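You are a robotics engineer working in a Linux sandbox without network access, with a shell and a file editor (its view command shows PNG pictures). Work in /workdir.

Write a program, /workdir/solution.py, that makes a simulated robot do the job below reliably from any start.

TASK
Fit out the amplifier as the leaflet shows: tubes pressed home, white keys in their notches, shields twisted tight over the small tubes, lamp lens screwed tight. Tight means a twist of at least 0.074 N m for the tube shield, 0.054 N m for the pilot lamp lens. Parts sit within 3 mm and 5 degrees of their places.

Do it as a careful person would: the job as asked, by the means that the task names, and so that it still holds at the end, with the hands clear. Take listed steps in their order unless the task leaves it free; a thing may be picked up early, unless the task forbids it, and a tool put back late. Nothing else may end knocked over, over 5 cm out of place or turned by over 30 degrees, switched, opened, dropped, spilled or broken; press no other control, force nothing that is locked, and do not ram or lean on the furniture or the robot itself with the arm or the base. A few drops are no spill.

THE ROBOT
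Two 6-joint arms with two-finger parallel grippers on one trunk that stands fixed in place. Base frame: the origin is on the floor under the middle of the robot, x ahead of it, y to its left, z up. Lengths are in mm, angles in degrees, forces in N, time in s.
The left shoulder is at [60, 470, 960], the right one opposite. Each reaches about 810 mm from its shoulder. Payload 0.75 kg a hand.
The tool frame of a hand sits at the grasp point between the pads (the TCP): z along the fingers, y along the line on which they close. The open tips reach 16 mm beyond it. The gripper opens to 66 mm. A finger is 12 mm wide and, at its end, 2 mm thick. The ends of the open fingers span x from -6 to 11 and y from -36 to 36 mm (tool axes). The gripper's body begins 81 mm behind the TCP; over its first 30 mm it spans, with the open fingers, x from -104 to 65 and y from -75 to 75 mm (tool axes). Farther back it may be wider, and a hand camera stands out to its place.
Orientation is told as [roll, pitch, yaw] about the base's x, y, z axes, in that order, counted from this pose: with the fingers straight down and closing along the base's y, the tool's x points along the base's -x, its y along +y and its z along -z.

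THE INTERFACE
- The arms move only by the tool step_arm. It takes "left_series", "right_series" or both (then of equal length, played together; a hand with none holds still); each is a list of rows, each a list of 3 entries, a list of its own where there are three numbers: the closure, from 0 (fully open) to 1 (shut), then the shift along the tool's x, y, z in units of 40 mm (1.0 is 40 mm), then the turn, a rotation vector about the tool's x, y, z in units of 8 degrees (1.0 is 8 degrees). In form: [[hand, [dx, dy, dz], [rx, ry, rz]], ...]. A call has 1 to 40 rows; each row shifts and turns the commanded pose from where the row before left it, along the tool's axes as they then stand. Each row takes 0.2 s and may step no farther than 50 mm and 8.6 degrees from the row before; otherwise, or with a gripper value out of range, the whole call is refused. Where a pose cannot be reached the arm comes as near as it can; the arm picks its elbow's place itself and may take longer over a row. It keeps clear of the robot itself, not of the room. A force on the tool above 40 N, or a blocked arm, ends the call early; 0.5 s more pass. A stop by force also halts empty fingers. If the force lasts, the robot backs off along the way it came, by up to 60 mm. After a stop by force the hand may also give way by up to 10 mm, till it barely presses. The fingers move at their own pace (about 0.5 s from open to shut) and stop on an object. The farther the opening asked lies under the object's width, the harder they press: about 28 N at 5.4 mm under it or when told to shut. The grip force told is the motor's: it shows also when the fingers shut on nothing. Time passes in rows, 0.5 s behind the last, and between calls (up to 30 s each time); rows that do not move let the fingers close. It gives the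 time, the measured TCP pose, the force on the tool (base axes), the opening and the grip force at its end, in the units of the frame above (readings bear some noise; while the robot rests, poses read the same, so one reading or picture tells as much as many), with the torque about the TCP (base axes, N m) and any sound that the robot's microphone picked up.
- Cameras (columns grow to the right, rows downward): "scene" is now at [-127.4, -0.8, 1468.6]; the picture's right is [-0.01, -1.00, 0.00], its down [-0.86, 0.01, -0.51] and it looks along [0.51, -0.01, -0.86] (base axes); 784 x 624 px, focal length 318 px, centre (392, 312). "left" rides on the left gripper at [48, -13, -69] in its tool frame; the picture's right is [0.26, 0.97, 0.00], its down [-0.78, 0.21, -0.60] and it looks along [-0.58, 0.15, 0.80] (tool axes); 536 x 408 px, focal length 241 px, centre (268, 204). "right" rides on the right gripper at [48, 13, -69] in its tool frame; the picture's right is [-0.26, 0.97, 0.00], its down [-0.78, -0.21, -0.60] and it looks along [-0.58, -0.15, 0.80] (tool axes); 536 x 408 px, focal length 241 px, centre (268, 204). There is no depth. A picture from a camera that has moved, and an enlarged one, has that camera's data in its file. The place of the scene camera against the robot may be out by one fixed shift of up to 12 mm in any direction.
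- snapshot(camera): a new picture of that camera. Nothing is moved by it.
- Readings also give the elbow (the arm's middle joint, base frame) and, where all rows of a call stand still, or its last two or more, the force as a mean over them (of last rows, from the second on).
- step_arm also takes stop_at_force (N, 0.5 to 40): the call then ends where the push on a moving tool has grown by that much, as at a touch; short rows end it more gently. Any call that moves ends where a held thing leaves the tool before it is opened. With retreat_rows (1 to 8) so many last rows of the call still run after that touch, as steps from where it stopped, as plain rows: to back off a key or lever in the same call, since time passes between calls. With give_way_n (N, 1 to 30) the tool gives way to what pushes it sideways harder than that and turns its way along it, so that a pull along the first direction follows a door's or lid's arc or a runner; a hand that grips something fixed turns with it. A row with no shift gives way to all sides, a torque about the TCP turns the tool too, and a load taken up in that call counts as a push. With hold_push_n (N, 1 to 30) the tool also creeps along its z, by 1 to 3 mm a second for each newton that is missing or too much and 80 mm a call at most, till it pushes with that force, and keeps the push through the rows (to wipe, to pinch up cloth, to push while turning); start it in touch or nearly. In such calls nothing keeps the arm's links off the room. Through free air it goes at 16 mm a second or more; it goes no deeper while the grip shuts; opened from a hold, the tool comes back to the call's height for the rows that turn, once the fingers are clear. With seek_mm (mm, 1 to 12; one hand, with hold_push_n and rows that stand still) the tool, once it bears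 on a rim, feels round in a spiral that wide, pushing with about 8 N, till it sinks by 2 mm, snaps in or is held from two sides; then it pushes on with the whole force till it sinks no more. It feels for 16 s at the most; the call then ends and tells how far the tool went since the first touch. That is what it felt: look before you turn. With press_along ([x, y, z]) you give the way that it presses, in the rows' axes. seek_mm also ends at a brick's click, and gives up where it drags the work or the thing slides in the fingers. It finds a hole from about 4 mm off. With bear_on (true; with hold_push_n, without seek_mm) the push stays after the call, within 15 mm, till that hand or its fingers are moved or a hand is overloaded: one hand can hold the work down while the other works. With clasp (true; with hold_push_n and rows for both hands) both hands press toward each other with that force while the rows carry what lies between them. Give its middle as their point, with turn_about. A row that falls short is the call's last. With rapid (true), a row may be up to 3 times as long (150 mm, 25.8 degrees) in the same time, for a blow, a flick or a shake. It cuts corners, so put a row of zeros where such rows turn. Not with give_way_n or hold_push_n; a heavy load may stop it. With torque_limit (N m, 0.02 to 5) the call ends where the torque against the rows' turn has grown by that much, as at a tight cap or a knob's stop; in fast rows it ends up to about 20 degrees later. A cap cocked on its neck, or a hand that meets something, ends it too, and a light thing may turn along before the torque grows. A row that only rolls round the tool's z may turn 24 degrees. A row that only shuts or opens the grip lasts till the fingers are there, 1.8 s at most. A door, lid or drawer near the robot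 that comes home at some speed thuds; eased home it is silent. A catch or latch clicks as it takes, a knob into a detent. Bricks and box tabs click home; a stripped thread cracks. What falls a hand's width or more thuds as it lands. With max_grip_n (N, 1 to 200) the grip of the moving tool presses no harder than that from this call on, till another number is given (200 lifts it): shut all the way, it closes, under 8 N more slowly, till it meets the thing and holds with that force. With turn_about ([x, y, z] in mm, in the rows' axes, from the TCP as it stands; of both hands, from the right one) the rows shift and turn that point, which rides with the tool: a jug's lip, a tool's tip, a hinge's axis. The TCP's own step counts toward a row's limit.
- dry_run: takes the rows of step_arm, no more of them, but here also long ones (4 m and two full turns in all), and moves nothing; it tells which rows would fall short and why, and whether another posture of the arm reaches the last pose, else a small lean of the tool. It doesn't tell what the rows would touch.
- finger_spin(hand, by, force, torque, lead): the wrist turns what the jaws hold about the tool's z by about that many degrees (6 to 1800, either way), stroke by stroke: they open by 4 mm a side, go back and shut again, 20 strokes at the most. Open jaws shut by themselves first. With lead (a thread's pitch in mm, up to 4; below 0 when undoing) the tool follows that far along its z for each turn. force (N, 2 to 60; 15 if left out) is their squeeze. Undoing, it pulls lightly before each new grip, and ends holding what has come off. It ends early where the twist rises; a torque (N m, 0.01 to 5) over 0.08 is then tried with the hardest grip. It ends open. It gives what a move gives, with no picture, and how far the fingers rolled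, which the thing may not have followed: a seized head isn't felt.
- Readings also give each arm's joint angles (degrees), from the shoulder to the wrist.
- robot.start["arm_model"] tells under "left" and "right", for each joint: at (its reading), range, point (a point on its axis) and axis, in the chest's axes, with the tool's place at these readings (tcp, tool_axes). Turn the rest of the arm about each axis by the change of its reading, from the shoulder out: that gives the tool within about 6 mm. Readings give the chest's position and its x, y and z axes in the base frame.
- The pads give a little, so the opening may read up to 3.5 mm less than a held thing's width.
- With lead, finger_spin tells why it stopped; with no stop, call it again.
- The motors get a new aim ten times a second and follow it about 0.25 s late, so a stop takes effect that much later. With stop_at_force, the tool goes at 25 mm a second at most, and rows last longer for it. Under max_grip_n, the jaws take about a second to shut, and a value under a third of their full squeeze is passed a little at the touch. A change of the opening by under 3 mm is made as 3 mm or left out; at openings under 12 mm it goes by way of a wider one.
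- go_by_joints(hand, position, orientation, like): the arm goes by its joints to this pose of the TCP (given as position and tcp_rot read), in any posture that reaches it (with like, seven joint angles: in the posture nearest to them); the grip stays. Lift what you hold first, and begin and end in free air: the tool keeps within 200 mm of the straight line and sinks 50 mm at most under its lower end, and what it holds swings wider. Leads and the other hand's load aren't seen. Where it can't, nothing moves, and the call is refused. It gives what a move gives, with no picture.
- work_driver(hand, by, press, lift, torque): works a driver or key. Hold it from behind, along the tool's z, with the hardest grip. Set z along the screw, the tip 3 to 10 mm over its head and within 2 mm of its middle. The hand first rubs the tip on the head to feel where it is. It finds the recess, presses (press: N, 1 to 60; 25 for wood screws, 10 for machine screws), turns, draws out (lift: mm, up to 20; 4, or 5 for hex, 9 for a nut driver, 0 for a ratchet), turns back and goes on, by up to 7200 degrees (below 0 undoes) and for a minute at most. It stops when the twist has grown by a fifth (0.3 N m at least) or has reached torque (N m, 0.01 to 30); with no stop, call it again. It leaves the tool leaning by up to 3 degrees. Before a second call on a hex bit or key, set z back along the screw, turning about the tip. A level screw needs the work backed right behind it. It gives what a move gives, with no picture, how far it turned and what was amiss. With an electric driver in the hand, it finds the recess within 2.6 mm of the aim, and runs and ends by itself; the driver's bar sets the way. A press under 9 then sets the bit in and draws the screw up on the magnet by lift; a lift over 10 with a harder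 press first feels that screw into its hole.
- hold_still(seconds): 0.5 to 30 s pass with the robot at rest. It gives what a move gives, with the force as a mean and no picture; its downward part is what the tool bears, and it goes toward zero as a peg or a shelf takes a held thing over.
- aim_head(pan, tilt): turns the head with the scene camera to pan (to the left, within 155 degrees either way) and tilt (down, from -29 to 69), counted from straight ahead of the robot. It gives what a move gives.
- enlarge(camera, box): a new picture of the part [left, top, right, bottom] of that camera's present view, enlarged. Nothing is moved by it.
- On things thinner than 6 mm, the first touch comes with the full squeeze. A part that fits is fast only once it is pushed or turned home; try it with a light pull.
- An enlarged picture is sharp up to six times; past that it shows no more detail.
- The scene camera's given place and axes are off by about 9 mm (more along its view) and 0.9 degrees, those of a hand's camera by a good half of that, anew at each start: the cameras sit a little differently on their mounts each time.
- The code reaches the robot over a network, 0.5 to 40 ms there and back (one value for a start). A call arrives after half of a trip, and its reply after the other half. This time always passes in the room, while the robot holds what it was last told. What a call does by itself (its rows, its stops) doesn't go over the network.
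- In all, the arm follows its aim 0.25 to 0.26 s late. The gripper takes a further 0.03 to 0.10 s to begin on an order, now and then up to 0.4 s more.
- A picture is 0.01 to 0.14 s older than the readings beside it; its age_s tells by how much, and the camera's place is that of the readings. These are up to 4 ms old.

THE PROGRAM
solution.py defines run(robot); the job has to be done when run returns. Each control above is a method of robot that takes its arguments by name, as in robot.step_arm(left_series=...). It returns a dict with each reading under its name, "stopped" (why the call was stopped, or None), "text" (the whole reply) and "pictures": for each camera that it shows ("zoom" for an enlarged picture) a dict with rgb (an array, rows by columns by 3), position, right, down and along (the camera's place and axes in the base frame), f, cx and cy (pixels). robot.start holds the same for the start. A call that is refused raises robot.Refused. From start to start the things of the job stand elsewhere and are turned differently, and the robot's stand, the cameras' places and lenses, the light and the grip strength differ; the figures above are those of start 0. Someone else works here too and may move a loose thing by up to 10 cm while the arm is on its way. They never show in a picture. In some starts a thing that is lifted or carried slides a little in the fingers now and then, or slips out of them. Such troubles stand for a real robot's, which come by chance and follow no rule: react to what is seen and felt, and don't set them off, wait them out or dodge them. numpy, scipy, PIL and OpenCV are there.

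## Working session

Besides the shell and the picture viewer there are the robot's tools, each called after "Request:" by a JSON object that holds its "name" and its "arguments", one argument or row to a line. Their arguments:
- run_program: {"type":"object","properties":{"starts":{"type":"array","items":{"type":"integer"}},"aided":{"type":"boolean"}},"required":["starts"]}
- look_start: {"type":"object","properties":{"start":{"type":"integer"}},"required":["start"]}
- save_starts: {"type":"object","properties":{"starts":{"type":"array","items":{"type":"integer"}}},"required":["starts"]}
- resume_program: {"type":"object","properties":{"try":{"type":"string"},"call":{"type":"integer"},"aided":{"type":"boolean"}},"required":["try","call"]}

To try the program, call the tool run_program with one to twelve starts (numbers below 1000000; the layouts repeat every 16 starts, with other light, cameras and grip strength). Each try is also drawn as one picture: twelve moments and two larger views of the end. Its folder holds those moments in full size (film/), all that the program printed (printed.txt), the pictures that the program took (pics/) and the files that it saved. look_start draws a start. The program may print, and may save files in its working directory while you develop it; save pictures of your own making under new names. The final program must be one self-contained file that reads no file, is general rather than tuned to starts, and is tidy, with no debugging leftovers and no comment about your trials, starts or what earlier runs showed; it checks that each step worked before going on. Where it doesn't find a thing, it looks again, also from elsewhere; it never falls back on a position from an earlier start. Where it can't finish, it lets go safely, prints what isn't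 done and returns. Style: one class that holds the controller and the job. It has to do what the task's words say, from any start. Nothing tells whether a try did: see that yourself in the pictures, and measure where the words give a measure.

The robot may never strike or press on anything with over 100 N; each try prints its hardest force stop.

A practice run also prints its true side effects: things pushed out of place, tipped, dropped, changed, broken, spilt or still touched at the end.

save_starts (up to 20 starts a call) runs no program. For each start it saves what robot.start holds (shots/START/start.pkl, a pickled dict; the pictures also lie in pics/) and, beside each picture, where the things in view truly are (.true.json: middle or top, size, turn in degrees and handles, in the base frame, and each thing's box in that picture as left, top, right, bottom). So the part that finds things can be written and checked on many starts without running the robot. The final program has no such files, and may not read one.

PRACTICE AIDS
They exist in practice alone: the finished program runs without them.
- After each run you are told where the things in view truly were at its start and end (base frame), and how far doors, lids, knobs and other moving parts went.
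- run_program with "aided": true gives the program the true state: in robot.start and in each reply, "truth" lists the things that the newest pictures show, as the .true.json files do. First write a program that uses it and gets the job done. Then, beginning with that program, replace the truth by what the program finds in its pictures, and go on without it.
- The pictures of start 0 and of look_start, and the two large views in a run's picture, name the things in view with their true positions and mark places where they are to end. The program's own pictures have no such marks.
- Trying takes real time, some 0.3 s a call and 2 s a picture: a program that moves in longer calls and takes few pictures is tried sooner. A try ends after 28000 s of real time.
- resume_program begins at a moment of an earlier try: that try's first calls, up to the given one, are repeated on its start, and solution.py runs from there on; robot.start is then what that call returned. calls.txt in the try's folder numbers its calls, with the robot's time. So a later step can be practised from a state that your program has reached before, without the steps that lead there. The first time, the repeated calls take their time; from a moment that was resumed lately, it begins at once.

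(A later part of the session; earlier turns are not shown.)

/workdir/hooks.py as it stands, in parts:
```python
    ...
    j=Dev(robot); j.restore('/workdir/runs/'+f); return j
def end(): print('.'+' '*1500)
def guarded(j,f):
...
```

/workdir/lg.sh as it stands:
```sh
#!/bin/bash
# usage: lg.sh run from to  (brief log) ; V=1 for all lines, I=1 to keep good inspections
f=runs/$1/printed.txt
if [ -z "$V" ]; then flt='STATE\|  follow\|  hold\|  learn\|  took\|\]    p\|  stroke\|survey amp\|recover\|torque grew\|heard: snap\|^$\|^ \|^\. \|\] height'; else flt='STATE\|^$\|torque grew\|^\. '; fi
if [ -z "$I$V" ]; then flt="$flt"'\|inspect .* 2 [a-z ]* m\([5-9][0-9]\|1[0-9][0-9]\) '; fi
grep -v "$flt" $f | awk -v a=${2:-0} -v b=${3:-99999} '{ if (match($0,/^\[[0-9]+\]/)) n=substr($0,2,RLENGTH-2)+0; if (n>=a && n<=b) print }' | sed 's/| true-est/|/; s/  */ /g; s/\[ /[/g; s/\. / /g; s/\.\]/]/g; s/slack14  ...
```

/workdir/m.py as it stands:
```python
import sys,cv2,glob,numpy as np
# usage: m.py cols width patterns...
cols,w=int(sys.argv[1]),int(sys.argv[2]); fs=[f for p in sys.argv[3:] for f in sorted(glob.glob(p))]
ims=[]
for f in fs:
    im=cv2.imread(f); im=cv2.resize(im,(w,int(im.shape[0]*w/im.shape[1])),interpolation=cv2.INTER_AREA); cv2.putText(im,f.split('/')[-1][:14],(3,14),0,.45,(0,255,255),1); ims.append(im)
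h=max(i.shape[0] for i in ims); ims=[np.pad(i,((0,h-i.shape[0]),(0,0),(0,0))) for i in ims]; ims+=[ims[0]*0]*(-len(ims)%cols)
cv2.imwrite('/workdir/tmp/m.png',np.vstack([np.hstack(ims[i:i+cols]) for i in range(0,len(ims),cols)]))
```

```bash
cd /workdir; sed -i "s/'.'+' '\*1500/'.'+' '*1500+'.'/" hooks.py; for i in 16 17; do echo == $i; ./lg.sh 042_start$i | grep -v 'take [a-z]* [a-z]* cost [0-9]/[0-9]* .*seat\|turned\|tighten\|sank'; done; grep -h 'height' runs/042_start16/printed.txt | grep 'right power'
```

```text
== 16
[159] inspect [523 347 793] 4 power m85 [526 347 792] tilt0 key -134 True | [-2.4 -0.7 1.4] tilt 0/0 key-0
[290] take rectifier left cost 2/14 depth4 beta50 -> stand
[330] inspect [331 -0 777] 3 rectifier m91 [330 -1 777] tilt0 key 62 True | [0.8 1.3 0.5] tilt 0/0 key1
[401] slide left cost 11 [22 0 0]
[417] slid [17.5 -0.1 0.2 0.1 -0.6 -0.6]
[539] heard: pop
[653] take shield right cost 11/26 depth12 beta100 -> lie
[765] take lens right cost 11/22 depth13 beta90 slack9 -> seat
[790] seek 12 [1.8 -0.2 3.8 -0.1 -1.8 -0.5]
Not done: right power tube
[1493] END t 2092.4 cpu 227 troubles 0 ['right power tube']
== 17
[261] take power left cost 10/22 depth9 beta60 slack9 -> stand
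[304] inspect [314 -0 783] 3 power m105 [314 0 783] tilt0 key -29 True | [0.5 -2.2 1.1] tilt 0/0 key-13
[341] slide left cost 20 [11 19.1 0 ]
[360] slid [6 9.1 0.4 0.8 -0.3 -0.6]
[398] inspect [449 369 748] 2 small m13 [495 429 774] tilt0 REJECT 
[433] inspect [557 232 750] 3 rectifier m20 [597 255 782] tilt26 REJECT 
[447] inspect [449 244 778] 2 small m21 [455 253 778] tilt0 REJECT 
[459] inspect [423 121 755] 2 power m17 [441 131 793] tilt23 REJECT 
[477] slide left cost 23 [0 22 0]
[496] slid [-0.7 13.8 1 0.3 0.1 1.9]
[533] take rectifier left cost 17/30 depth11 beta70 slack5 -> stand
[593] inspect [313 -0 777] 5 rectifier m111 [313 -0 778] tilt0 key 14 True | [0.8 0.4 0.2] tilt 0/0 key-2
[693] seek 10 [-1.8 0.7 1.3 -1.2 -0.3 -0.3]
[699] slide left cost 9 [-19.1 -11 0 ]
[722] slid [-14.5 -4.4 1.7 0.3 0.1 -1.4]
[918] take shield right cost 11/27 depth12 beta100 -> lie
[1052] seek 10 [4.8 12 4.8 0.9 -1.2 0.2]
Trouble: the pilot lamp lens is not on its seat
[1078] inspect [457 -175 808] 2 lens m19 [460 -142 800] tilt0 REJECT 
[1126] inspect [462 -144 805] 2 lens m20 l12 [463 -146 802] tilt75 REJECT 
[1270] inspect [380 553 750] 2 lens m1 l4 [394 556 753] tilt105 REJECT 
Trouble: no lens is in sight
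[1367] inspect [462 -147 805] 2 lens m19 l18 [463 -145 801] tilt90 REJECT 
Trouble: no lens is in sight
[1570] inspect [461 -147 805] 2 lens m15 l21 [463 -146 804] tilt90 REJECT 
Trouble: no lens is in sight
Not done: pilot lamp lens
[1717] END t 2180.1 cpu 413 troubles 4 ['pilot lamp lens']
[886] height right power tube 2.8 m0.35/208 | true-est [-2.4  0.7 -2.1] tilt 0/1 key-0
[915] height right power tube -0.5 m0.48/194 | true-est [-2.5 -0.2  1.2] tilt 0/1 key0
[933] height right power tube 0.8 m0.46/196 | true-est [-2.1 -0.3 -0.1] tilt 0/0 key-0
[949] height right power tube 0.4 m0.46/196 | true-est [-2.3 -0.2  0.3] tilt 0/0 key-0
[966] height right power tube 0.6 m0.49/194 | true-est [-2.2 -0.3  0.1] tilt 0/0 key-0
[984] height right power tube 0.5 m0.47/196 | true-est [-2.2 -0.1  0.2] tilt 0/0 key-0
[1000] height right power tube 1.1 m0.45/197 | true-est [-2.1 -0.2 -0.4] tilt 0/0 key-0
[1021] height right power tube 0.1 m0.46/202 | true-est [-2.3 -0.3  0.6] tilt 0/0 key0
[1043] height right power tube 0.7 m0.47/200 | true-est [-2.2 -0.3  0. ] tilt 0/0 key-0
[1061] height right power tube 0.3 m0.47/197 | true-est [-2.1 -0.3  0.4] tilt 0/1 key0
[1082] height right power tube 0.7 m0.50/192 | true-est [-2. -0. -0.] tilt 0/0 key-0
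[1098] height right power tube 0.5 m0.49/194 | true-est [-2.1 -0.1  0.2] tilt 0/0 key0
[1114] height right power tube 0.1 m0.44/202 | true-est [-2.2 -0.3  0.6] tilt 0/1 key0
[1130] height right power tube 1.0 m0.45/199 | true-est [-2.1 -0.1 -0.3] tilt 0/0 key0
[1151] height right power tube 0.4 m0.46/201 | true-est [-2.2 -0.3  0.3] tilt 0/0 key0
[1174] height right power tube 1.0 m0.43/202 | true-est [-2.3 -0.1 -0.3] tilt 0/1 key-0
[1206] height right power tube 0.8 m0.45/200 | true-est [-2.3 -0.1 -0.1] tilt 0/0 key-0
[1230] height right power tube 0.5 m0.44/202 | true-est [-2.  -0.1  0.2] tilt 0/1 key0
[1247] height right power tube 0.5 m0.46/199 | true-est [-2.3 -0.3  0.2] tilt 0/0 key0
[1268] height right power tube 0.6 m0.44/197 | true-est [-1.9 -0.   0.1] tilt 0/0 key-0
[1284] height right power tube 0.3 m0.44/200 | true-est [-2.2 -0.3  0.4] tilt 0/0 key0
[1300] height right power tube 0.2 m0.45/200 | true-est [-2.2 -0.4  0.6] tilt 0/1 key0
[1316] height right power tube -0.1 m0.44/201 | true-est [-2.2 -0.4  0.8] tilt 0/0 key0
[1332] height right power tube 0.5 m0.48/196 | true-est [-2.3 -0.3  0.2] tilt 0/0 key0
[1351] height right power tube 0.8 m0.46/196 | true-est [-2.2 -0.2 -0.1] tilt 0/0 key-0
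[1369] height right power tube 0.3 m0.46/201 | true-est [-2.3 -0.2  0.4] tilt 0/1 key0
[1385] height right power tube 0.6 m0.45/202 | true-est [-2.1 -0.2  0.1] tilt 0/0 key0
[1402] height right power tube -0.1 m0.45/199 | true-est [-2.2 -0.3  0.8] tilt 0/1 key0
[1420] height right power tube 0.7 m0.48/196 | true-est [-2.  -0.2 -0. ] tilt 0/0 key-0
[1439] height right power tube 1.0 m0.46/200 | true-est [-2.1  0.  -0.3] tilt 0/0 key0
[1465] height right power tube 0.2 m0.43/205 | true-est [-2.4  0.1  0.5] tilt 0/1 key0
```

```bash
cd /workdir; for i in 18 19 20 22 23 29; do echo == $i; ./lg.sh 042_start$i 0 1060| grep -v 'take [a-z]* [a-z]* cost [0-9]/[0-9]* .*seat\|turned\|tighten\|sank\|key.*True\|END t\|fitted out'; done; ./py m.py 2 780 runs/042_start17/o1078_inspect.jpg runs/042_start17/o1126_inspect.jpg runs/042_start17/o1367_inspect.jpg runs/042_start17/o0304_inspect.jpg
```

```text
== 18
[139] inspect [542 -330 763] 3 shield m89 l61 [544 -329 764] tilt91 | [-1.3 -0.6 -1.7] tilt 91/91
[231] inspect [463 164 751] 2 small m49 l38 [462 162 749] tilt89 | [1.6 0.1 1.2] tilt 90/89
[388] slide left cost 14 [11 19.1 0 ]
[406] slid [5.5 6.7 -0.1 0.2 -0.8 -0.4]
[419] inspect [462 162 749] 2 small m48 l50 [463 162 749] tilt89 | [0.2 0.8 0.7] tilt 90/89
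[419] slide left cost 13 [-19.1 11 0 ]
[437] slid [-12.5 5.4 -0.3 -0.2 -0.2 -3.6]
[450] take small left cost 14/14 depth9 beta60 slack5 -> seat
Trouble: the small is no longer where it was
[479] inspect [463 162 749] 2 small m1 [442 115 770] tilt29 REJECT 
[792] seek 6 [0.2 1.5 2.3 0.3 -0.1 -0.2]
Trouble: the fingers missed the pilot lamp lens
Trouble: the left power does not sit on its seat
[982] heard: pop
== 19
[130] inspect [578 206 779] 5 rectifier m83 [578 206 779] tilt22 key -26 False | [2.3 -0.4 -0.2] tilt 22/22 key-5
[310] take rectifier left cost 2/20 depth2 beta40 -> stand
[421] take small left cost 14/29 END depth10 beta90 cam^ -> lie
Trouble: the small is no longer where it was
[490] inspect [371 -2 750] 2 small m12 l6 [330 -55 751] tilt91 REJECT 
[545] slide left cost 11 [22 0 0]
[566] slid [16.9 -0.6 0.5 0.2 -0.6 -0 ]
[606] take shield right cost 2/16 depth6 beta70 -> stand
[802] take shield right cost 20/39 depth12 beta100 slack9 -> lie
[941] seek 9 [1.3 3 0.7 0.7 -0.7 -0 ]
== 20
[310] slide left cost 8 [19.1 -11 0 ]
[326] slid [8.8 -1 -0.4 0 -0.9 -4.5]
Trouble: the amplifier is no longer where it was
[476] slide left cost 8 [11 19.1 0 ]
[497] slid [9.9 12.1 0.7 0.1 -1.1 1.4]
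[536] take shield right cost 0/14 depth4 beta50 -> stand
[652] REFUSED go_by_joints it found no way there; nothing moved
[654] REFUSED go_by_joints it found no way there; nothing moved
[819] seek 8 [2.6 4 -0.4 0.4 0.4 0.1]
== 22
[249] take power left cost 0/12 depth0 beta10 -> stand
[330] drag rectifier left cost 27 [-105 0 0] from [557.2 113 752.6]
[357] take rectifier left cost 2/15 depth4 beta50 -> stand
[406] take rectifier left cost 0/13 depth0 beta10 -> stand
[483] slide left cost 14 [11 19.1 0 ]
[507] slid [13.2 14.3 2.5 1.4 -0.8 -0.9]
[543] take small left cost 10/10 depth11 beta70 -> seat
[574] slide left cost 13 [-11 19.1 0 ]
[600] slid [1.4 11 1.7 0.1 0.1 2.4]
[626] take small left cost 10/10 depth12 beta80 slack9 -> seat
[654] slide left cost 25 [-19.1 -11 0 ]
[677] slid [-11.5 -5.5 0.7 -0.7 -0.1 -0.4]
[690] take small left cost 38/40 depth15 beta80 slack5 -> seat
Trouble: the small is no longer where it was
[728] inspect [630 140 748] 3 small m69 l78 [685 134 748] tilt91 | [2.6 -1 3 ] tilt 90/91
Trouble: there is no way to grasp the small tube
Trouble: there is no way to grasp the small tube
Trouble: there is no way to grasp the small tube
Trouble: there is no way to grasp the small tube
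Trouble: there is no way to grasp the small tube
[1008] seek 16 [2 0.7 1.3 -0.6 -1 -0.8]
== 23
[168] inspect [492 335 753] 3 small m72 [534 317 778] tilt0 | [-0 0.2 0.9] tilt 0/0
[202] inspect [691 235 755] 2 shield m20 l12 [695 242 753] tilt89 REJECT 
[256] take power left cost 0/12 depth0 beta10 -> stand
[335] slide left cost 20 [-22 0 0]
[355] slid [-17.6 0.5 0.8 0.1 -0.5 -0.7]
[374] inspect [493 337 750] 3 small m80 [517 318 778] tilt0 | [0.7 0.2 0.9] tilt 0/0
[396] inspect [534 317 778] 3 small m60 l60 [479 337 750] tilt92 | [-0.6 0.5 0.1] tilt 90/92
[423] take rectifier left cost 15/49 depth12 beta100 slack9 -> lie
[461] take rectifier right cost 3/16 depth7 beta50 -> stand
[590] slide left cost 11 [22 0 0]
[608] slid [16.2 -0.5 1.1 0.3 0 -0.2]
[881] take shield right cost 15/18 depth12 beta100 -> seat
[988] seek 6 [0.8 -0.7 2.6 -0.2 0.1 -0.5]
== 29
[91] inspect [452 -236 764] 3 shield m74 l26 [454 -236 763] tilt89 | [-1.3 0.5 -0.5] tilt 89/89
[160] inspect [462 -348 763] 3 shield m84 l67 [464 -348 764] tilt90 | [-1.8 0.1 -1.3] tilt 90/90
[184] inspect [423 413 785] 3 power m86 l139 [450 432 756] tilt92 | [-0.8 1 -0.6] tilt 92/92
[237] inspect [442 -356 753] 2 small m24 l3 [450 -358 754] tilt93 REJECT 
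[251] inspect [420 194 751] 2 small m49 l52 [421 194 747] tilt89 | [-0.1 0.7 2.7] tilt 90/89
[251] take power left cost 5/18 depth9 beta60 -> stand
[289] take power left cost 0/13 depth0 beta10 -> stand
[358] slide left cost 15 [-22 0 0]
[377] slid [-13 -0.7 0.3 -0.1 -0.7 5 ]
[440] take power left cost 10/23 depth12 beta80 -> stand
[484] take power left cost 0/12 depth0 beta10 -> stand
[624] slide left cost 9 [22 0 0]
[641] slid [17.8 -0.9 0.2 -0.1 -0.5 -1.1]
[987] seek 9 [5.1 1.2 -3.8 -0 0.2 -0.3]
```

View /workdir/tmp/m.png

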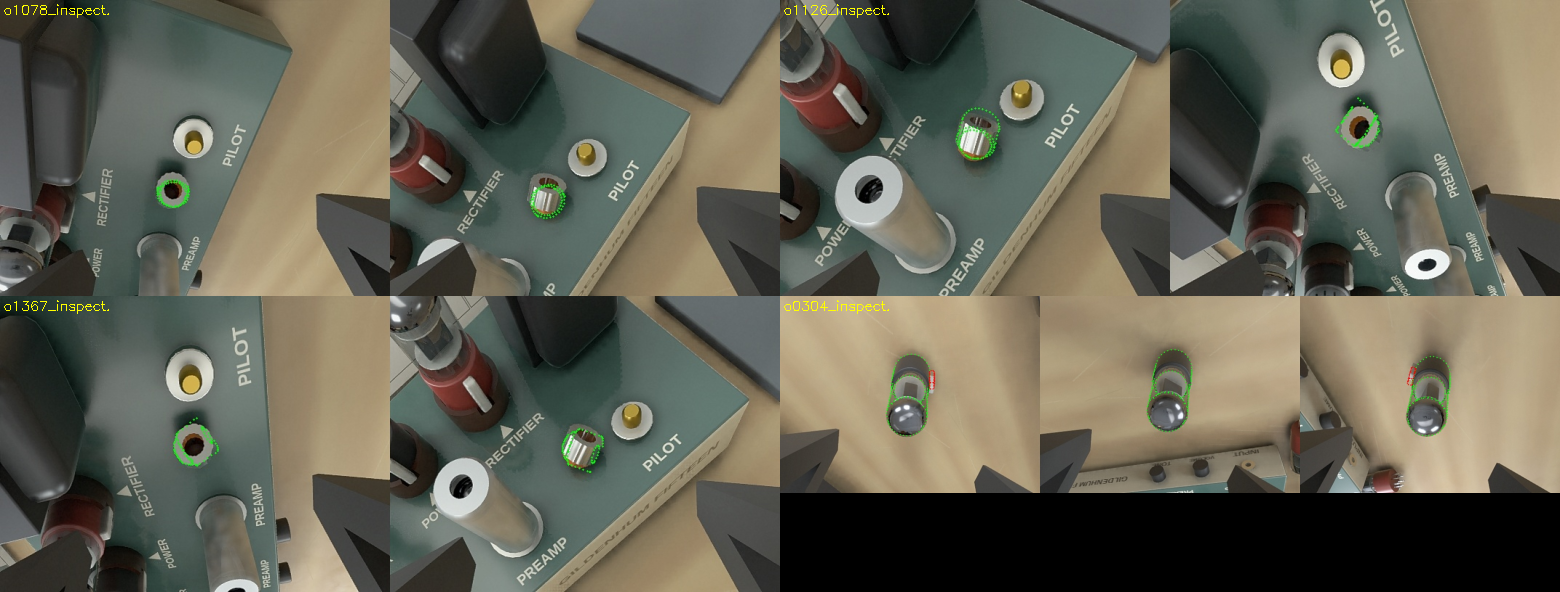

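```bash
cd /workdir && ls && wc -l geo.py parts.py plan.py job.py hooks.py && cat geo.py
```

```text
__pycache__
ba.py
ba2.py
bench.py
collect.py
ctl.py
data.py
dev.py
ds.py
ed.py
exp.py
gba.py
geo.py
gt.py
hooks.py
job.py
kin.py
lg.sh
m.py
mont.py
mot.py
old
parts.py
pics
plan.py
plt.py
py
rect.py
runs
selfcal.py
shots
show2.py
showlog.py
solution.py
start0
stub.py
sv.py
t1.py
t1b.py
t2.py
t3.py
t4.py
t5.py
t6.py
t7.py
thold.py
thold2.py
tin.py
tkey2.py
tmap.py
tmp
tplan.py
tsv.py
tsv2.py
vis.py
  386 geo.py
  336 parts.py
  289 plan.py
  743 job.py
  134 hooks.py
 1888 total
import re
from types import SimpleNamespace

import cv2
import numpy as np
from scipy.optimize import least_squares
from scipy.spatial import ConvexHull
from scipy.spatial.transform import Rotation

rng = np.random.default_rng(0)
UP = np.array([0.0, 0.0, 1.0])
TABLE = 740.0


class Bag(SimpleNamespace):
    """A record that equals only itself."""
    __eq__, __ne__, __hash__ = object.__eq__, object.__ne__, object.__hash__


# ---------------------------------------------------------------- poses (mm, degrees)


def unit(v):
    return v / np.maximum(np.linalg.norm(v, axis=-1, keepdims=True), 1e-9)


def pose(R, p):
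    T = np.zeros(np.broadcast_shapes(np.shape(R)[:-2], np.shape(p)[:-1]) + (4, 4))
    T[..., :3, :3], T[..., :3, 3], T[..., 3, 3] = R, p, 1
    return T


def shift(x, y, z):
    return pose(np.eye(3), np.stack(np.broadcast_arrays(x, y, z), -1))


def turn(axis, angle):
    """Pose turned about the x, y or z axis (0, 1, 2)."""
    a, i, j = np.radians(angle), (axis + 1) % 3, (axis + 2) % 3
    T = np.tile(np.eye(4), np.shape(a) + (1, 1))
    T[..., i, i] = T[..., j, j] = np.cos(a)
    T[..., j, i], T[..., i, j] = np.sin(a), -np.sin(a)
    return T


def inv(T):
    return np.linalg.inv(T)


def apply(T, points):
    return np.asarray(points, float) @ T[..., :3, :3].swapaxes(-1, -2) + (T[:3, 3] if T.ndim == 2 else T[..., None, :3, 3])


def moved(T, step, pivot=None):
    """T shifted by step[:3] and turned by the rotation vector step[3:] about the pivot, in base axes."""
    step = np.asarray(step, float)
    pivot = T[:3, 3] if pivot is None else pivot
    R = Rotation.from_rotvec(step[..., 3:], degrees=True).as_matrix()
    return pose(R @ T[:3, :3], R @ (T[:3, 3] - pivot) + pivot + step[..., :3])


def gap(A, B):
    """The step that moves A to B."""
    R = Rotation.from_matrix(B[..., :3, :3] @ A[..., :3, :3].swapaxes(-1, -2))
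    return np.concatenate([B[..., :3, 3] - A[..., :3, 3], R.as_rotvec(degrees=True)], -1)


def raised(T, height):
    return shift(0, 0, height) @ T


def angle_between(a, b):
    return np.degrees(np.arccos(np.clip(np.sum(a * b, -1), -1, 1)))


def heading(v):
    return np.degrees(np.arctan2(v[..., 1], v[..., 0]))


def wrapped(angle):
    return (angle + 180) % 360 - 180


def pointing(place, azimuth, tilt, roll=0):
    """Hand pose whose fingers lean by tilt from straight down toward the azimuth."""
    return pose(np.eye(3), place) @ turn(2, azimuth) @ turn(1, 180 - tilt) @ turn(2, roll)


# ---------------------------------------------------------------- arm kinematics

SIDES = {"left": 1, "right": -1}
UPPER_ARM, ELBOW_KINK, FOREARM, WRIST = np.hypot(300, 60), np.degrees(np.arctan2(60, 300)), 300.0, 199.7
JOINT_LOW, JOINT_HIGH = np.array([-170, -100, 27, -170, -101, -170]), np.array([170, 66, 172, 170, 122, 170])
FINGERS_IN_TOOL = shift(3.5, 0, -0.4)
TOOL_DOWN = turn(1, 180)


def shoulder(side):
    return np.array([60.0, 470.0 * SIDES[side], 960.0])


def joint_signs(side):
    return np.array([-1, 1, 1, -1, 1, -1]) if side == "left" else np.ones(6)


def forward(side, q):
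    """Tool pose for joint angles q."""
    q = np.moveaxis(q * joint_signs(side), -1, 0)
    return (shift(*shoulder(side)) @ turn(2, q[0]) @ turn(1, q[1] + ELBOW_KINK) @ shift(0, 0, UPPER_ARM)
            @ turn(1, q[2] - ELBOW_KINK) @ shift(0, 0, FOREARM) @ turn(2, q[3]) @ turn(1, q[4]) @ turn(2, q[5])
            @ shift(0, 0, WRIST))


def inverse(side, T):
    """Joint angles for the tool pose T, with the elbow up and the wrist bent forward."""
    w = T[..., :3, 3] - WRIST * T[..., :3, 2] - shoulder(side)
    cosine = np.clip((np.sum(w * w, -1) - UPPER_ARM ** 2 - FOREARM ** 2) / (2 * UPPER_ARM * FOREARM), -1, 1)
    bend = np.arccos(cosine)
    lean = np.degrees(np.arctan2(np.hypot(w[..., 0], w[..., 1]), w[..., 2])
                      - np.arctan2(FOREARM * np.sin(bend), UPPER_ARM + FOREARM * cosine))
    M = inv(turn(2, heading(w)) @ turn(1, lean + np.degrees(bend))) @ T
    roll, pitch = heading(M[..., :3, 2]), angle_between(M[..., :3, 2], UP)
    spin = np.degrees(np.arctan2(M[..., 2, 1], -M[..., 2, 0]))
    return np.stack([heading(w), lean - ELBOW_KINK, np.degrees(bend) + ELBOW_KINK, roll, pitch, spin], -1) * joint_signs(side)


def within_limits(q):
    return ((q > JOINT_LOW) & (q < JOINT_HIGH)).all(-1)


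def true_pose(side, q, error):
    """Pose of the fingers, given the arm's errors: 6 joint offsets, 6 of its stand, 6 of its hand."""
    middle = np.array([560.0, 0.0, TABLE])
    return (moved(np.eye(4), error[6:12], middle) @ forward(side, q + error[:6])
            @ moved(FINGERS_IN_TOOL, error[12:]))


def true_joints(side, T, error):
    middle = np.array([560.0, 0.0, TABLE])
    return inverse(side, inv(moved(np.eye(4), error[6:12], middle)) @ T @ inv(moved(FINGERS_IN_TOOL, error[12:]))) - error[:6]


ERROR_SIZES = np.array([0.7, 0.7, 0.7, 1.8, 1.8, 1.8, 12, 12, 3, 0.3, 0.3, 0.7, 0.4, 0.4, 0.5, 0.25, 0.25, 0.3])
STIFFNESS = np.array([300, 250, 400, 60, 110, 30])  # N m per radian


def play(side, q):
    """How far the aim must lead each joint to hold it against its weight, and to overcome its friction."""
    T = forward(side, q)
    reach = np.mean([np.hypot(*(T[:2, 3] - k * T[:2, 2] - shoulder(side)[:2])) for k in (0, WRIST)])
    return np.array([0, -0.00295 * reach, -0.3, 0, 0, 0]), np.array([0.17, 0.62 + 0.0012 * reach, 0.5, 0.17, 0.3, 0.2])


def jacobian(side, q):
    """Shift (mm) and turn (degrees) of the tool per degree of each joint."""
    return gap(forward(side, q), forward(side, q + 0.01 * np.eye(6))).T / 0.01


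# ---------------------------------------------------------------- convex solids, as rows of bounding planes


def hull(points):
    return np.unique(ConvexHull(points).equations.round(5), axis=0)


def grid(*axes):
    return np.stack(np.meshgrid(*axes, indexing="ij"), -1).reshape(-1, len(axes)).astype(float)


def ring(radius, z, at=(0, 0), n=12):
    a = np.arange(n) * 2 * np.pi / n
    return np.stack([at[0] + radius * np.cos(a), at[1] + radius * np.sin(a), np.full(n, z)], 1)


def block(x, y, z):
    return hull(grid(x, y, z))


def drum(radius, z0, z1, at=(0, 0)):
    return np.r_[ring(radius, z0, at), ring(radius, z1, at)]


def placed(T, solids):
    return [solid @ inv(T) for solid in solids]


def hidden(points, eye, solids, slack=0.4):
    """Which points lie behind a solid, seen from the eye."""
    out = np.zeros(len(points), bool)
    for solid in solids:
        rate = (points - eye) @ solid[:, :3].T
        cut = -(solid[:, :3] @ eye + solid[:, 3] + slack) / np.where(rate == 0, 1e-9, rate)
        out |= np.where(rate < 0, cut, 0).max(1).clip(0) < np.where(rate >= 0, cut, 1).min(1).clip(None, 1)
    return out


# ---------------------------------------------------------------- fitting models to pictures

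GREEN, LIGHT, WOOD, PALE, DARK, SOOT, RED, AMBER, GLOSS, GAUDY = range(10)
BLURS = (6, 3, 1.2, 0)


def camera_pose(position, right, down, along, **_):
    U, _, V = np.linalg.svd(np.stack([right, down, along], 1))
    return pose(U @ V, position)


def edge_maps(rgb):
    """The direction (as a doubled angle) and the clearness of edges, at several blurs; the wide blurs leave shading out."""
    gx, gy = cv2.Sobel(rgb, -1, 1, 0, scale=1 / 8), cv2.Sobel(rgb, -1, 0, 1, scale=1 / 8)
    xx, yy, xy = (gx * gx).mean(2), (gy * gy).mean(2), (gx * gy).mean(2)
    edge = np.dstack([xx - yy, 2 * xy]) / (cv2.dilate(xx + yy, np.ones((3, 3))) + (1.5 + 0.012 * rgb.mean(2)) ** 2)[..., None]
    shading = sum((g * cv2.GaussianBlur(g, (0, 0), 2.5)).mean(2) for g in (gx, gy)) / (xx + yy + 0.1)
    crisp = edge * (3 - 3 * shading).clip(0, 1.3)[..., None]
    return [cv2.GaussianBlur(crisp if b > 2 else edge, (0, 0), b) * float(np.hypot(b / 1.2, 1)) ** 0.75 if b else edge for b in BLURS]


def gloss(light, grey, scale):
    """How much the brightness varies within grey areas: little on mats, much on glass and metal."""
    inner = cv2.erode(grey.astype(np.float32), np.ones((2 * int(max(0.7 * scale, 1)) + 1,) * 2))
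    share, mean, square = (cv2.GaussianBlur(inner * light ** power, (0, 0), 2.2 * scale) for power in range(3))
    return np.sqrt((square * share - mean ** 2).clip(0)) / share.clip(0.15) * grey


def tone_maps(rgb, scale):
    """How well each tone describes a pixel, in -1..1 (from red on, in 0..1); the scale is in pixels per mm."""
    (r, g, b), light = np.log(rgb + 6).transpose(2, 0, 1), np.log(rgb.mean(2) + 6)
    level = light - np.percentile(light[::4, ::4], 85)
    wood, dark = (r - b - 0.26) / 0.12, -(level + 0.55) / 0.3
    grey = (np.abs(r - b) < 0.32) & (np.abs(g - (r + b) / 2) < 0.09)
    tones = ((g - r - 0.05) / 0.1, (light - cv2.blur(light, (121, 121))) / 0.4, wood, np.minimum(0.3 - dark, -wood), dark,
             np.minimum(dark + 0.5, -wood), (r - g - np.maximum(g - b + 0.1, 0.4)) / 0.1, np.minimum(r - g - 0.36, g - b - 0.4) / 0.1,
             gloss(level, grey, scale) / 0.2 - 0.25, np.maximum(np.maximum(r, g) - b - 0.9, np.maximum(g, b) - r - 0.55) / 0.15)
    return np.array([tone.clip(-1 if name < RED else 0, 1) for name, tone in enumerate(tones)], np.float32)


def make_view(picture, eye, blocked=()):
    """A picture prepared for fitting; the blocked solids hide what is behind them."""
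    rgb = cv2.GaussianBlur(np.asarray(picture["rgb"], np.float32), (0, 0), 0.8)
    scale = picture["f"] / max(1.15 * (eye[2, 3] - TABLE - 15), 150)
    return Bag(eye=eye, f=picture["f"], centre=np.array([picture["cx"], picture["cy"]]) - 0.5, rgb=picture["rgb"], scale=scale,
               size=np.array(rgb.shape[1::-1]), edges=edge_maps(rgb), tones=tone_maps(rgb, scale), blocked=list(blocked))


def pixels(view, points):
    C = (points - view.eye[:3, 3]) @ view.eye[:3, :3]
    return (C[..., :2] * (view.f / np.maximum(C[..., 2:], 1)) + view.centre).astype(np.float32)


def in_view(view, points, solids=()):
    uv = pixels(view, points)
    return ((uv > 2) & (uv < view.size - 3)).all(1) & ~hidden(points, view.eye[:3, 3], [*solids, *view.blocked])


def where_shown(view, places, mask):
    """The places that are in view where the mask is set."""
    places = places[in_view(view, places)]
    u, v = pixels(view, places).astype(int).T
    return places[mask[v, u]]


def segment(a, b, n):
    """Edge marks: rows of a point and the edge's direction there."""
    a, b = np.array(a, float), np.array(b, float)
    return np.c_[a + np.outer((np.arange(n) + 0.5) / n, b - a), np.tile(unit(b - a), (n, 1))]


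def circle(radius, z, at=(0, 0), n=24):
    return np.c_[ring(radius, z, at, n), np.cross(UP, ring(1, 0, n=n))]


def flanks(eye, radius, z0, z1, at=(0, 0), n=6):
    """The two outlines of an upright cylinder."""
    d = eye[:2] - at
    angles = np.arctan2(d[1], d[0]) + np.array([1, -1]) * np.arccos(min(1, radius / np.hypot(*d)))
    feet = at + radius * np.c_[np.cos(angles), np.sin(angles)]
    return np.vstack([segment((*p, z0), (*p, z1), n) for p in feet])


def spots(points, weights):
    """Tone marks: rows of a point, a tone expected there and its weight (below 0: not that tone)."""
    return np.vstack([np.c_[points, np.tile(pair, (len(points), 1))] for pair in weights.items()])


def visible_marks(view, model, T):
    solids = placed(T, model.opaque)
    return [m[in_view(view, apply(T, m[:, :3]), solids)] for m in model.marks(apply(inv(T), view.eye[:3, 3]))]


def full_score(marks):
    edges, tones = marks
    return len(edges) + np.where(tones[:, 3] < RED, np.abs(tones[:, 4]), tones[:, 4].clip(0)).sum()


def projected(view, poses, points):
    """Pixel columns and rows of the points at each of the poses."""
    rows = (inv(view.eye) @ poses)[:, :3].reshape(-1, 4).astype(np.float32)
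    x, y, z = (rows[:, :3] @ points.T.astype(np.float32) + rows[:, 3:]).reshape(len(poses), 3, -1).swapaxes(0, 1)
    zoom = np.float32(view.f) / np.maximum(z, 1)
    return x * zoom + np.float32(view.centre[0]), y * zoom + np.float32(view.centre[1])


def evidence(view, marks, poses, level):
    """How well the marks agree with the picture at each of the (similar) poses."""
    edges, tones = marks
    total = np.zeros(len(poses))
    if len(edges):
        d = unit(np.subtract(*(pixels(view, apply(poses[0], edges[:, :3] + k * edges[:, 3:])) for k in (0.5, 0))))
        found = cv2.remap(view.edges[level], *projected(view, poses, edges[:, :3]), cv2.INTER_LINEAR)
        total += found.reshape(len(poses), -1) @ np.c_[d[:, 1] ** 2 - d[:, 0] ** 2, -2 * d[:, 0] * d[:, 1]].ravel()
    if len(tones):
        u, v = projected(view, poses, tones[:, :3])
        v = v.clip(0, int(view.size[1]) - 1) + (tones[:, 3] * view.size[1]).astype(np.float32)
        total += cv2.remap(view.tones.reshape(-1, view.size[0]), u, v, cv2.INTER_LINEAR) @ tones[:, 4]
    return total


def fit(views, model, T, spread, pivot=None, levels=(0, 1, 1, 2, 2, 3, 3, 3), samples=120, rounds=4):
    """The model's pose near T that suits the views best; the columns of spread are the likely steps from T."""
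    mean, root, best = np.zeros(spread.shape[1]), np.eye(spread.shape[1]), T
    weights = np.log(samples // 6 + 0.5) - np.log(np.arange(samples // 6) + 1)
    weights /= weights.sum()
    for level in levels:
        marks = [visible_marks(view, model, best) for view in views]
        for _ in range(rounds):
            Z = mean + np.r_[[0 * mean], rng.normal(size=(samples, len(mean)))] @ root.T
            poses = moved(T, Z @ spread.T, pivot)
            score = sum(evidence(v, m, poses, level) for v, m in zip(views, marks)) - np.sum(Z * Z, 1) / 2
            steps = Z[np.argsort(-score)[:len(weights)]] - mean
            mean = mean + weights @ steps
            root = np.linalg.cholesky(0.75 * (steps.T * weights) @ steps + 0.25 * root @ root.T)
        best = moved(T, spread @ mean, pivot)
    marks = [visible_marks(view, model, best) for view in views]
    total = sum(evidence(v, m, best[None], -1)[0] for v, m in zip(views, marks))
    count = sum(map(full_score, marks))
    return Bag(T=best, score=total - mean @ mean / 2, match=total / max(count, 1), count=count)


# ---------------------------------------------------------------- the hand and the amplifier


def finger_solids(width):
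    stations = (17, (-6, 6), (-0.5, 3)), (-50, (-37, 30), (3, 28)), (-80, (-30, 25), (5, 28))
    return [hull(np.vstack([grid(x, s * (width / 2 + np.array(y)), [z]) for z, x, y in stations])) for s in (1, -1)]


def finger_model(width):
    lines = (((-5.05, 0, 16), (5.05, 0, 16), 14), ((-5.05, 0, 16), (-18.2, 3.45, -24), 30),
             ((5.05, 1.67, 16), (13.1, 19.2, -24), 30), ((5.05, 0, 16), (12.6, 4.45, -24), 12))
    edges = np.vstack([segment(*((np.array([a, b]) + [0, width / 2, 0]) * [1, s, 1]), n) for a, b, n in lines for s in (1, -1)])
    return Bag(marks=lambda eye: (edges, np.zeros((0, 5))), opaque=[])


# The amplifier's frame: origin in the middle of its top, x toward its back, y to the left.
DECK = 55.0
PREAMP, OCTAL, PILOT = [(-46, 115), (-46, 45), (-46, -25)], [(32, 58), (32, 0), (32, -58)], (-46, -110)


def amplifier_model():
    pieces = [grid((-80, 80), (-160, 160), (-DECK, 0)), drum(4.2, 0, 12.2, PILOT)]
    for s in (1, -1):
        pieces += [grid((21, 51), (95 * s, 155 * s), (0, 68)), grid((2, 70), (99 * s, 151 * s), (0, 63))]
    pieces += [drum(11.5, 0, 9.2, p) for p in PREAMP] + [drum(19.5, 0, 12, p) for p in OCTAL]
    knobs = grid((-94, -80), (-150, 150), (-DECK, -8))
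    leaflet = np.r_[grid((120, 330), (-245, 245), [-DECK]), grid((265, 330), (-245, 245), [220])]
    rims = [drum(20, 0, 17, p) for p in OCTAL] + [drum(11, 0, 4, PILOT)]
    edges = [segment((x, -159, 0), (x, 159, 0), 30) for x in (-79.6, 78.7)]
    edges += [segment((-79, y, 0), (79, y, 0), 16) for y in (-159.3, 159.3)]
    edges += [circle(10.85, 3.75, PILOT), circle(3.6, 12.2, PILOT, 10)]
    for p in PREAMP:
        edges += [circle(16, 2.1, p, 32), circle(11.55, 9.2, p), circle(6.55, 9.2, p, 20)]
    for p in OCTAL:
        arrow = (10.25, p[1], 0), (1.7, p[1] + 4.2, 0), (1.7, p[1] - 4.2, 0)
        edges += [circle(19.5, 0, p), circle(19.5, 16.8, p, 32), circle(16.4, 16.8, p), circle(10.3, 11.8, p, 20)]
        edges += [segment(arrow[i - 1], arrow[i], 5) for i in range(3)]
    across, along = np.arange(-72, 80, 12), np.arange(-150, 151, 12)
    top = grid(across, along, [0])
    top = top[np.min([np.hypot(*(top[:, :2] - p).T) for p in PREAMP + OCTAL + [PILOT]], 0) > 22]
    tones = np.vstack([spots(top, {GREEN: 0.2}), spots(np.r_[grid((-88, 88), along, [0]), grid(across, (-168, 168), [0])], {GREEN: -0.2}),
                       spots(ring(7, 4, PILOT), {GREEN: -0.3})] + [spots(ring(9, 9.2, p), {LIGHT: 0.5}) for p in PREAMP]
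                      + [spots(ring(r, 16.8, p), {GREEN: -0.3}) for p in OCTAL for r in (8, 16)])
    return Bag(name="amplifier", marks=lambda eye: (np.vstack(edges + [flanks(eye, 19.5, 0, 16.8, p, 3) for p in OCTAL]), tones),
               opaque=[hull(p) for p in pieces], solids=[hull(p) for p in pieces], pieces=pieces + rims + [knobs, leaflet])


AMPLIFIER = amplifier_model()
```

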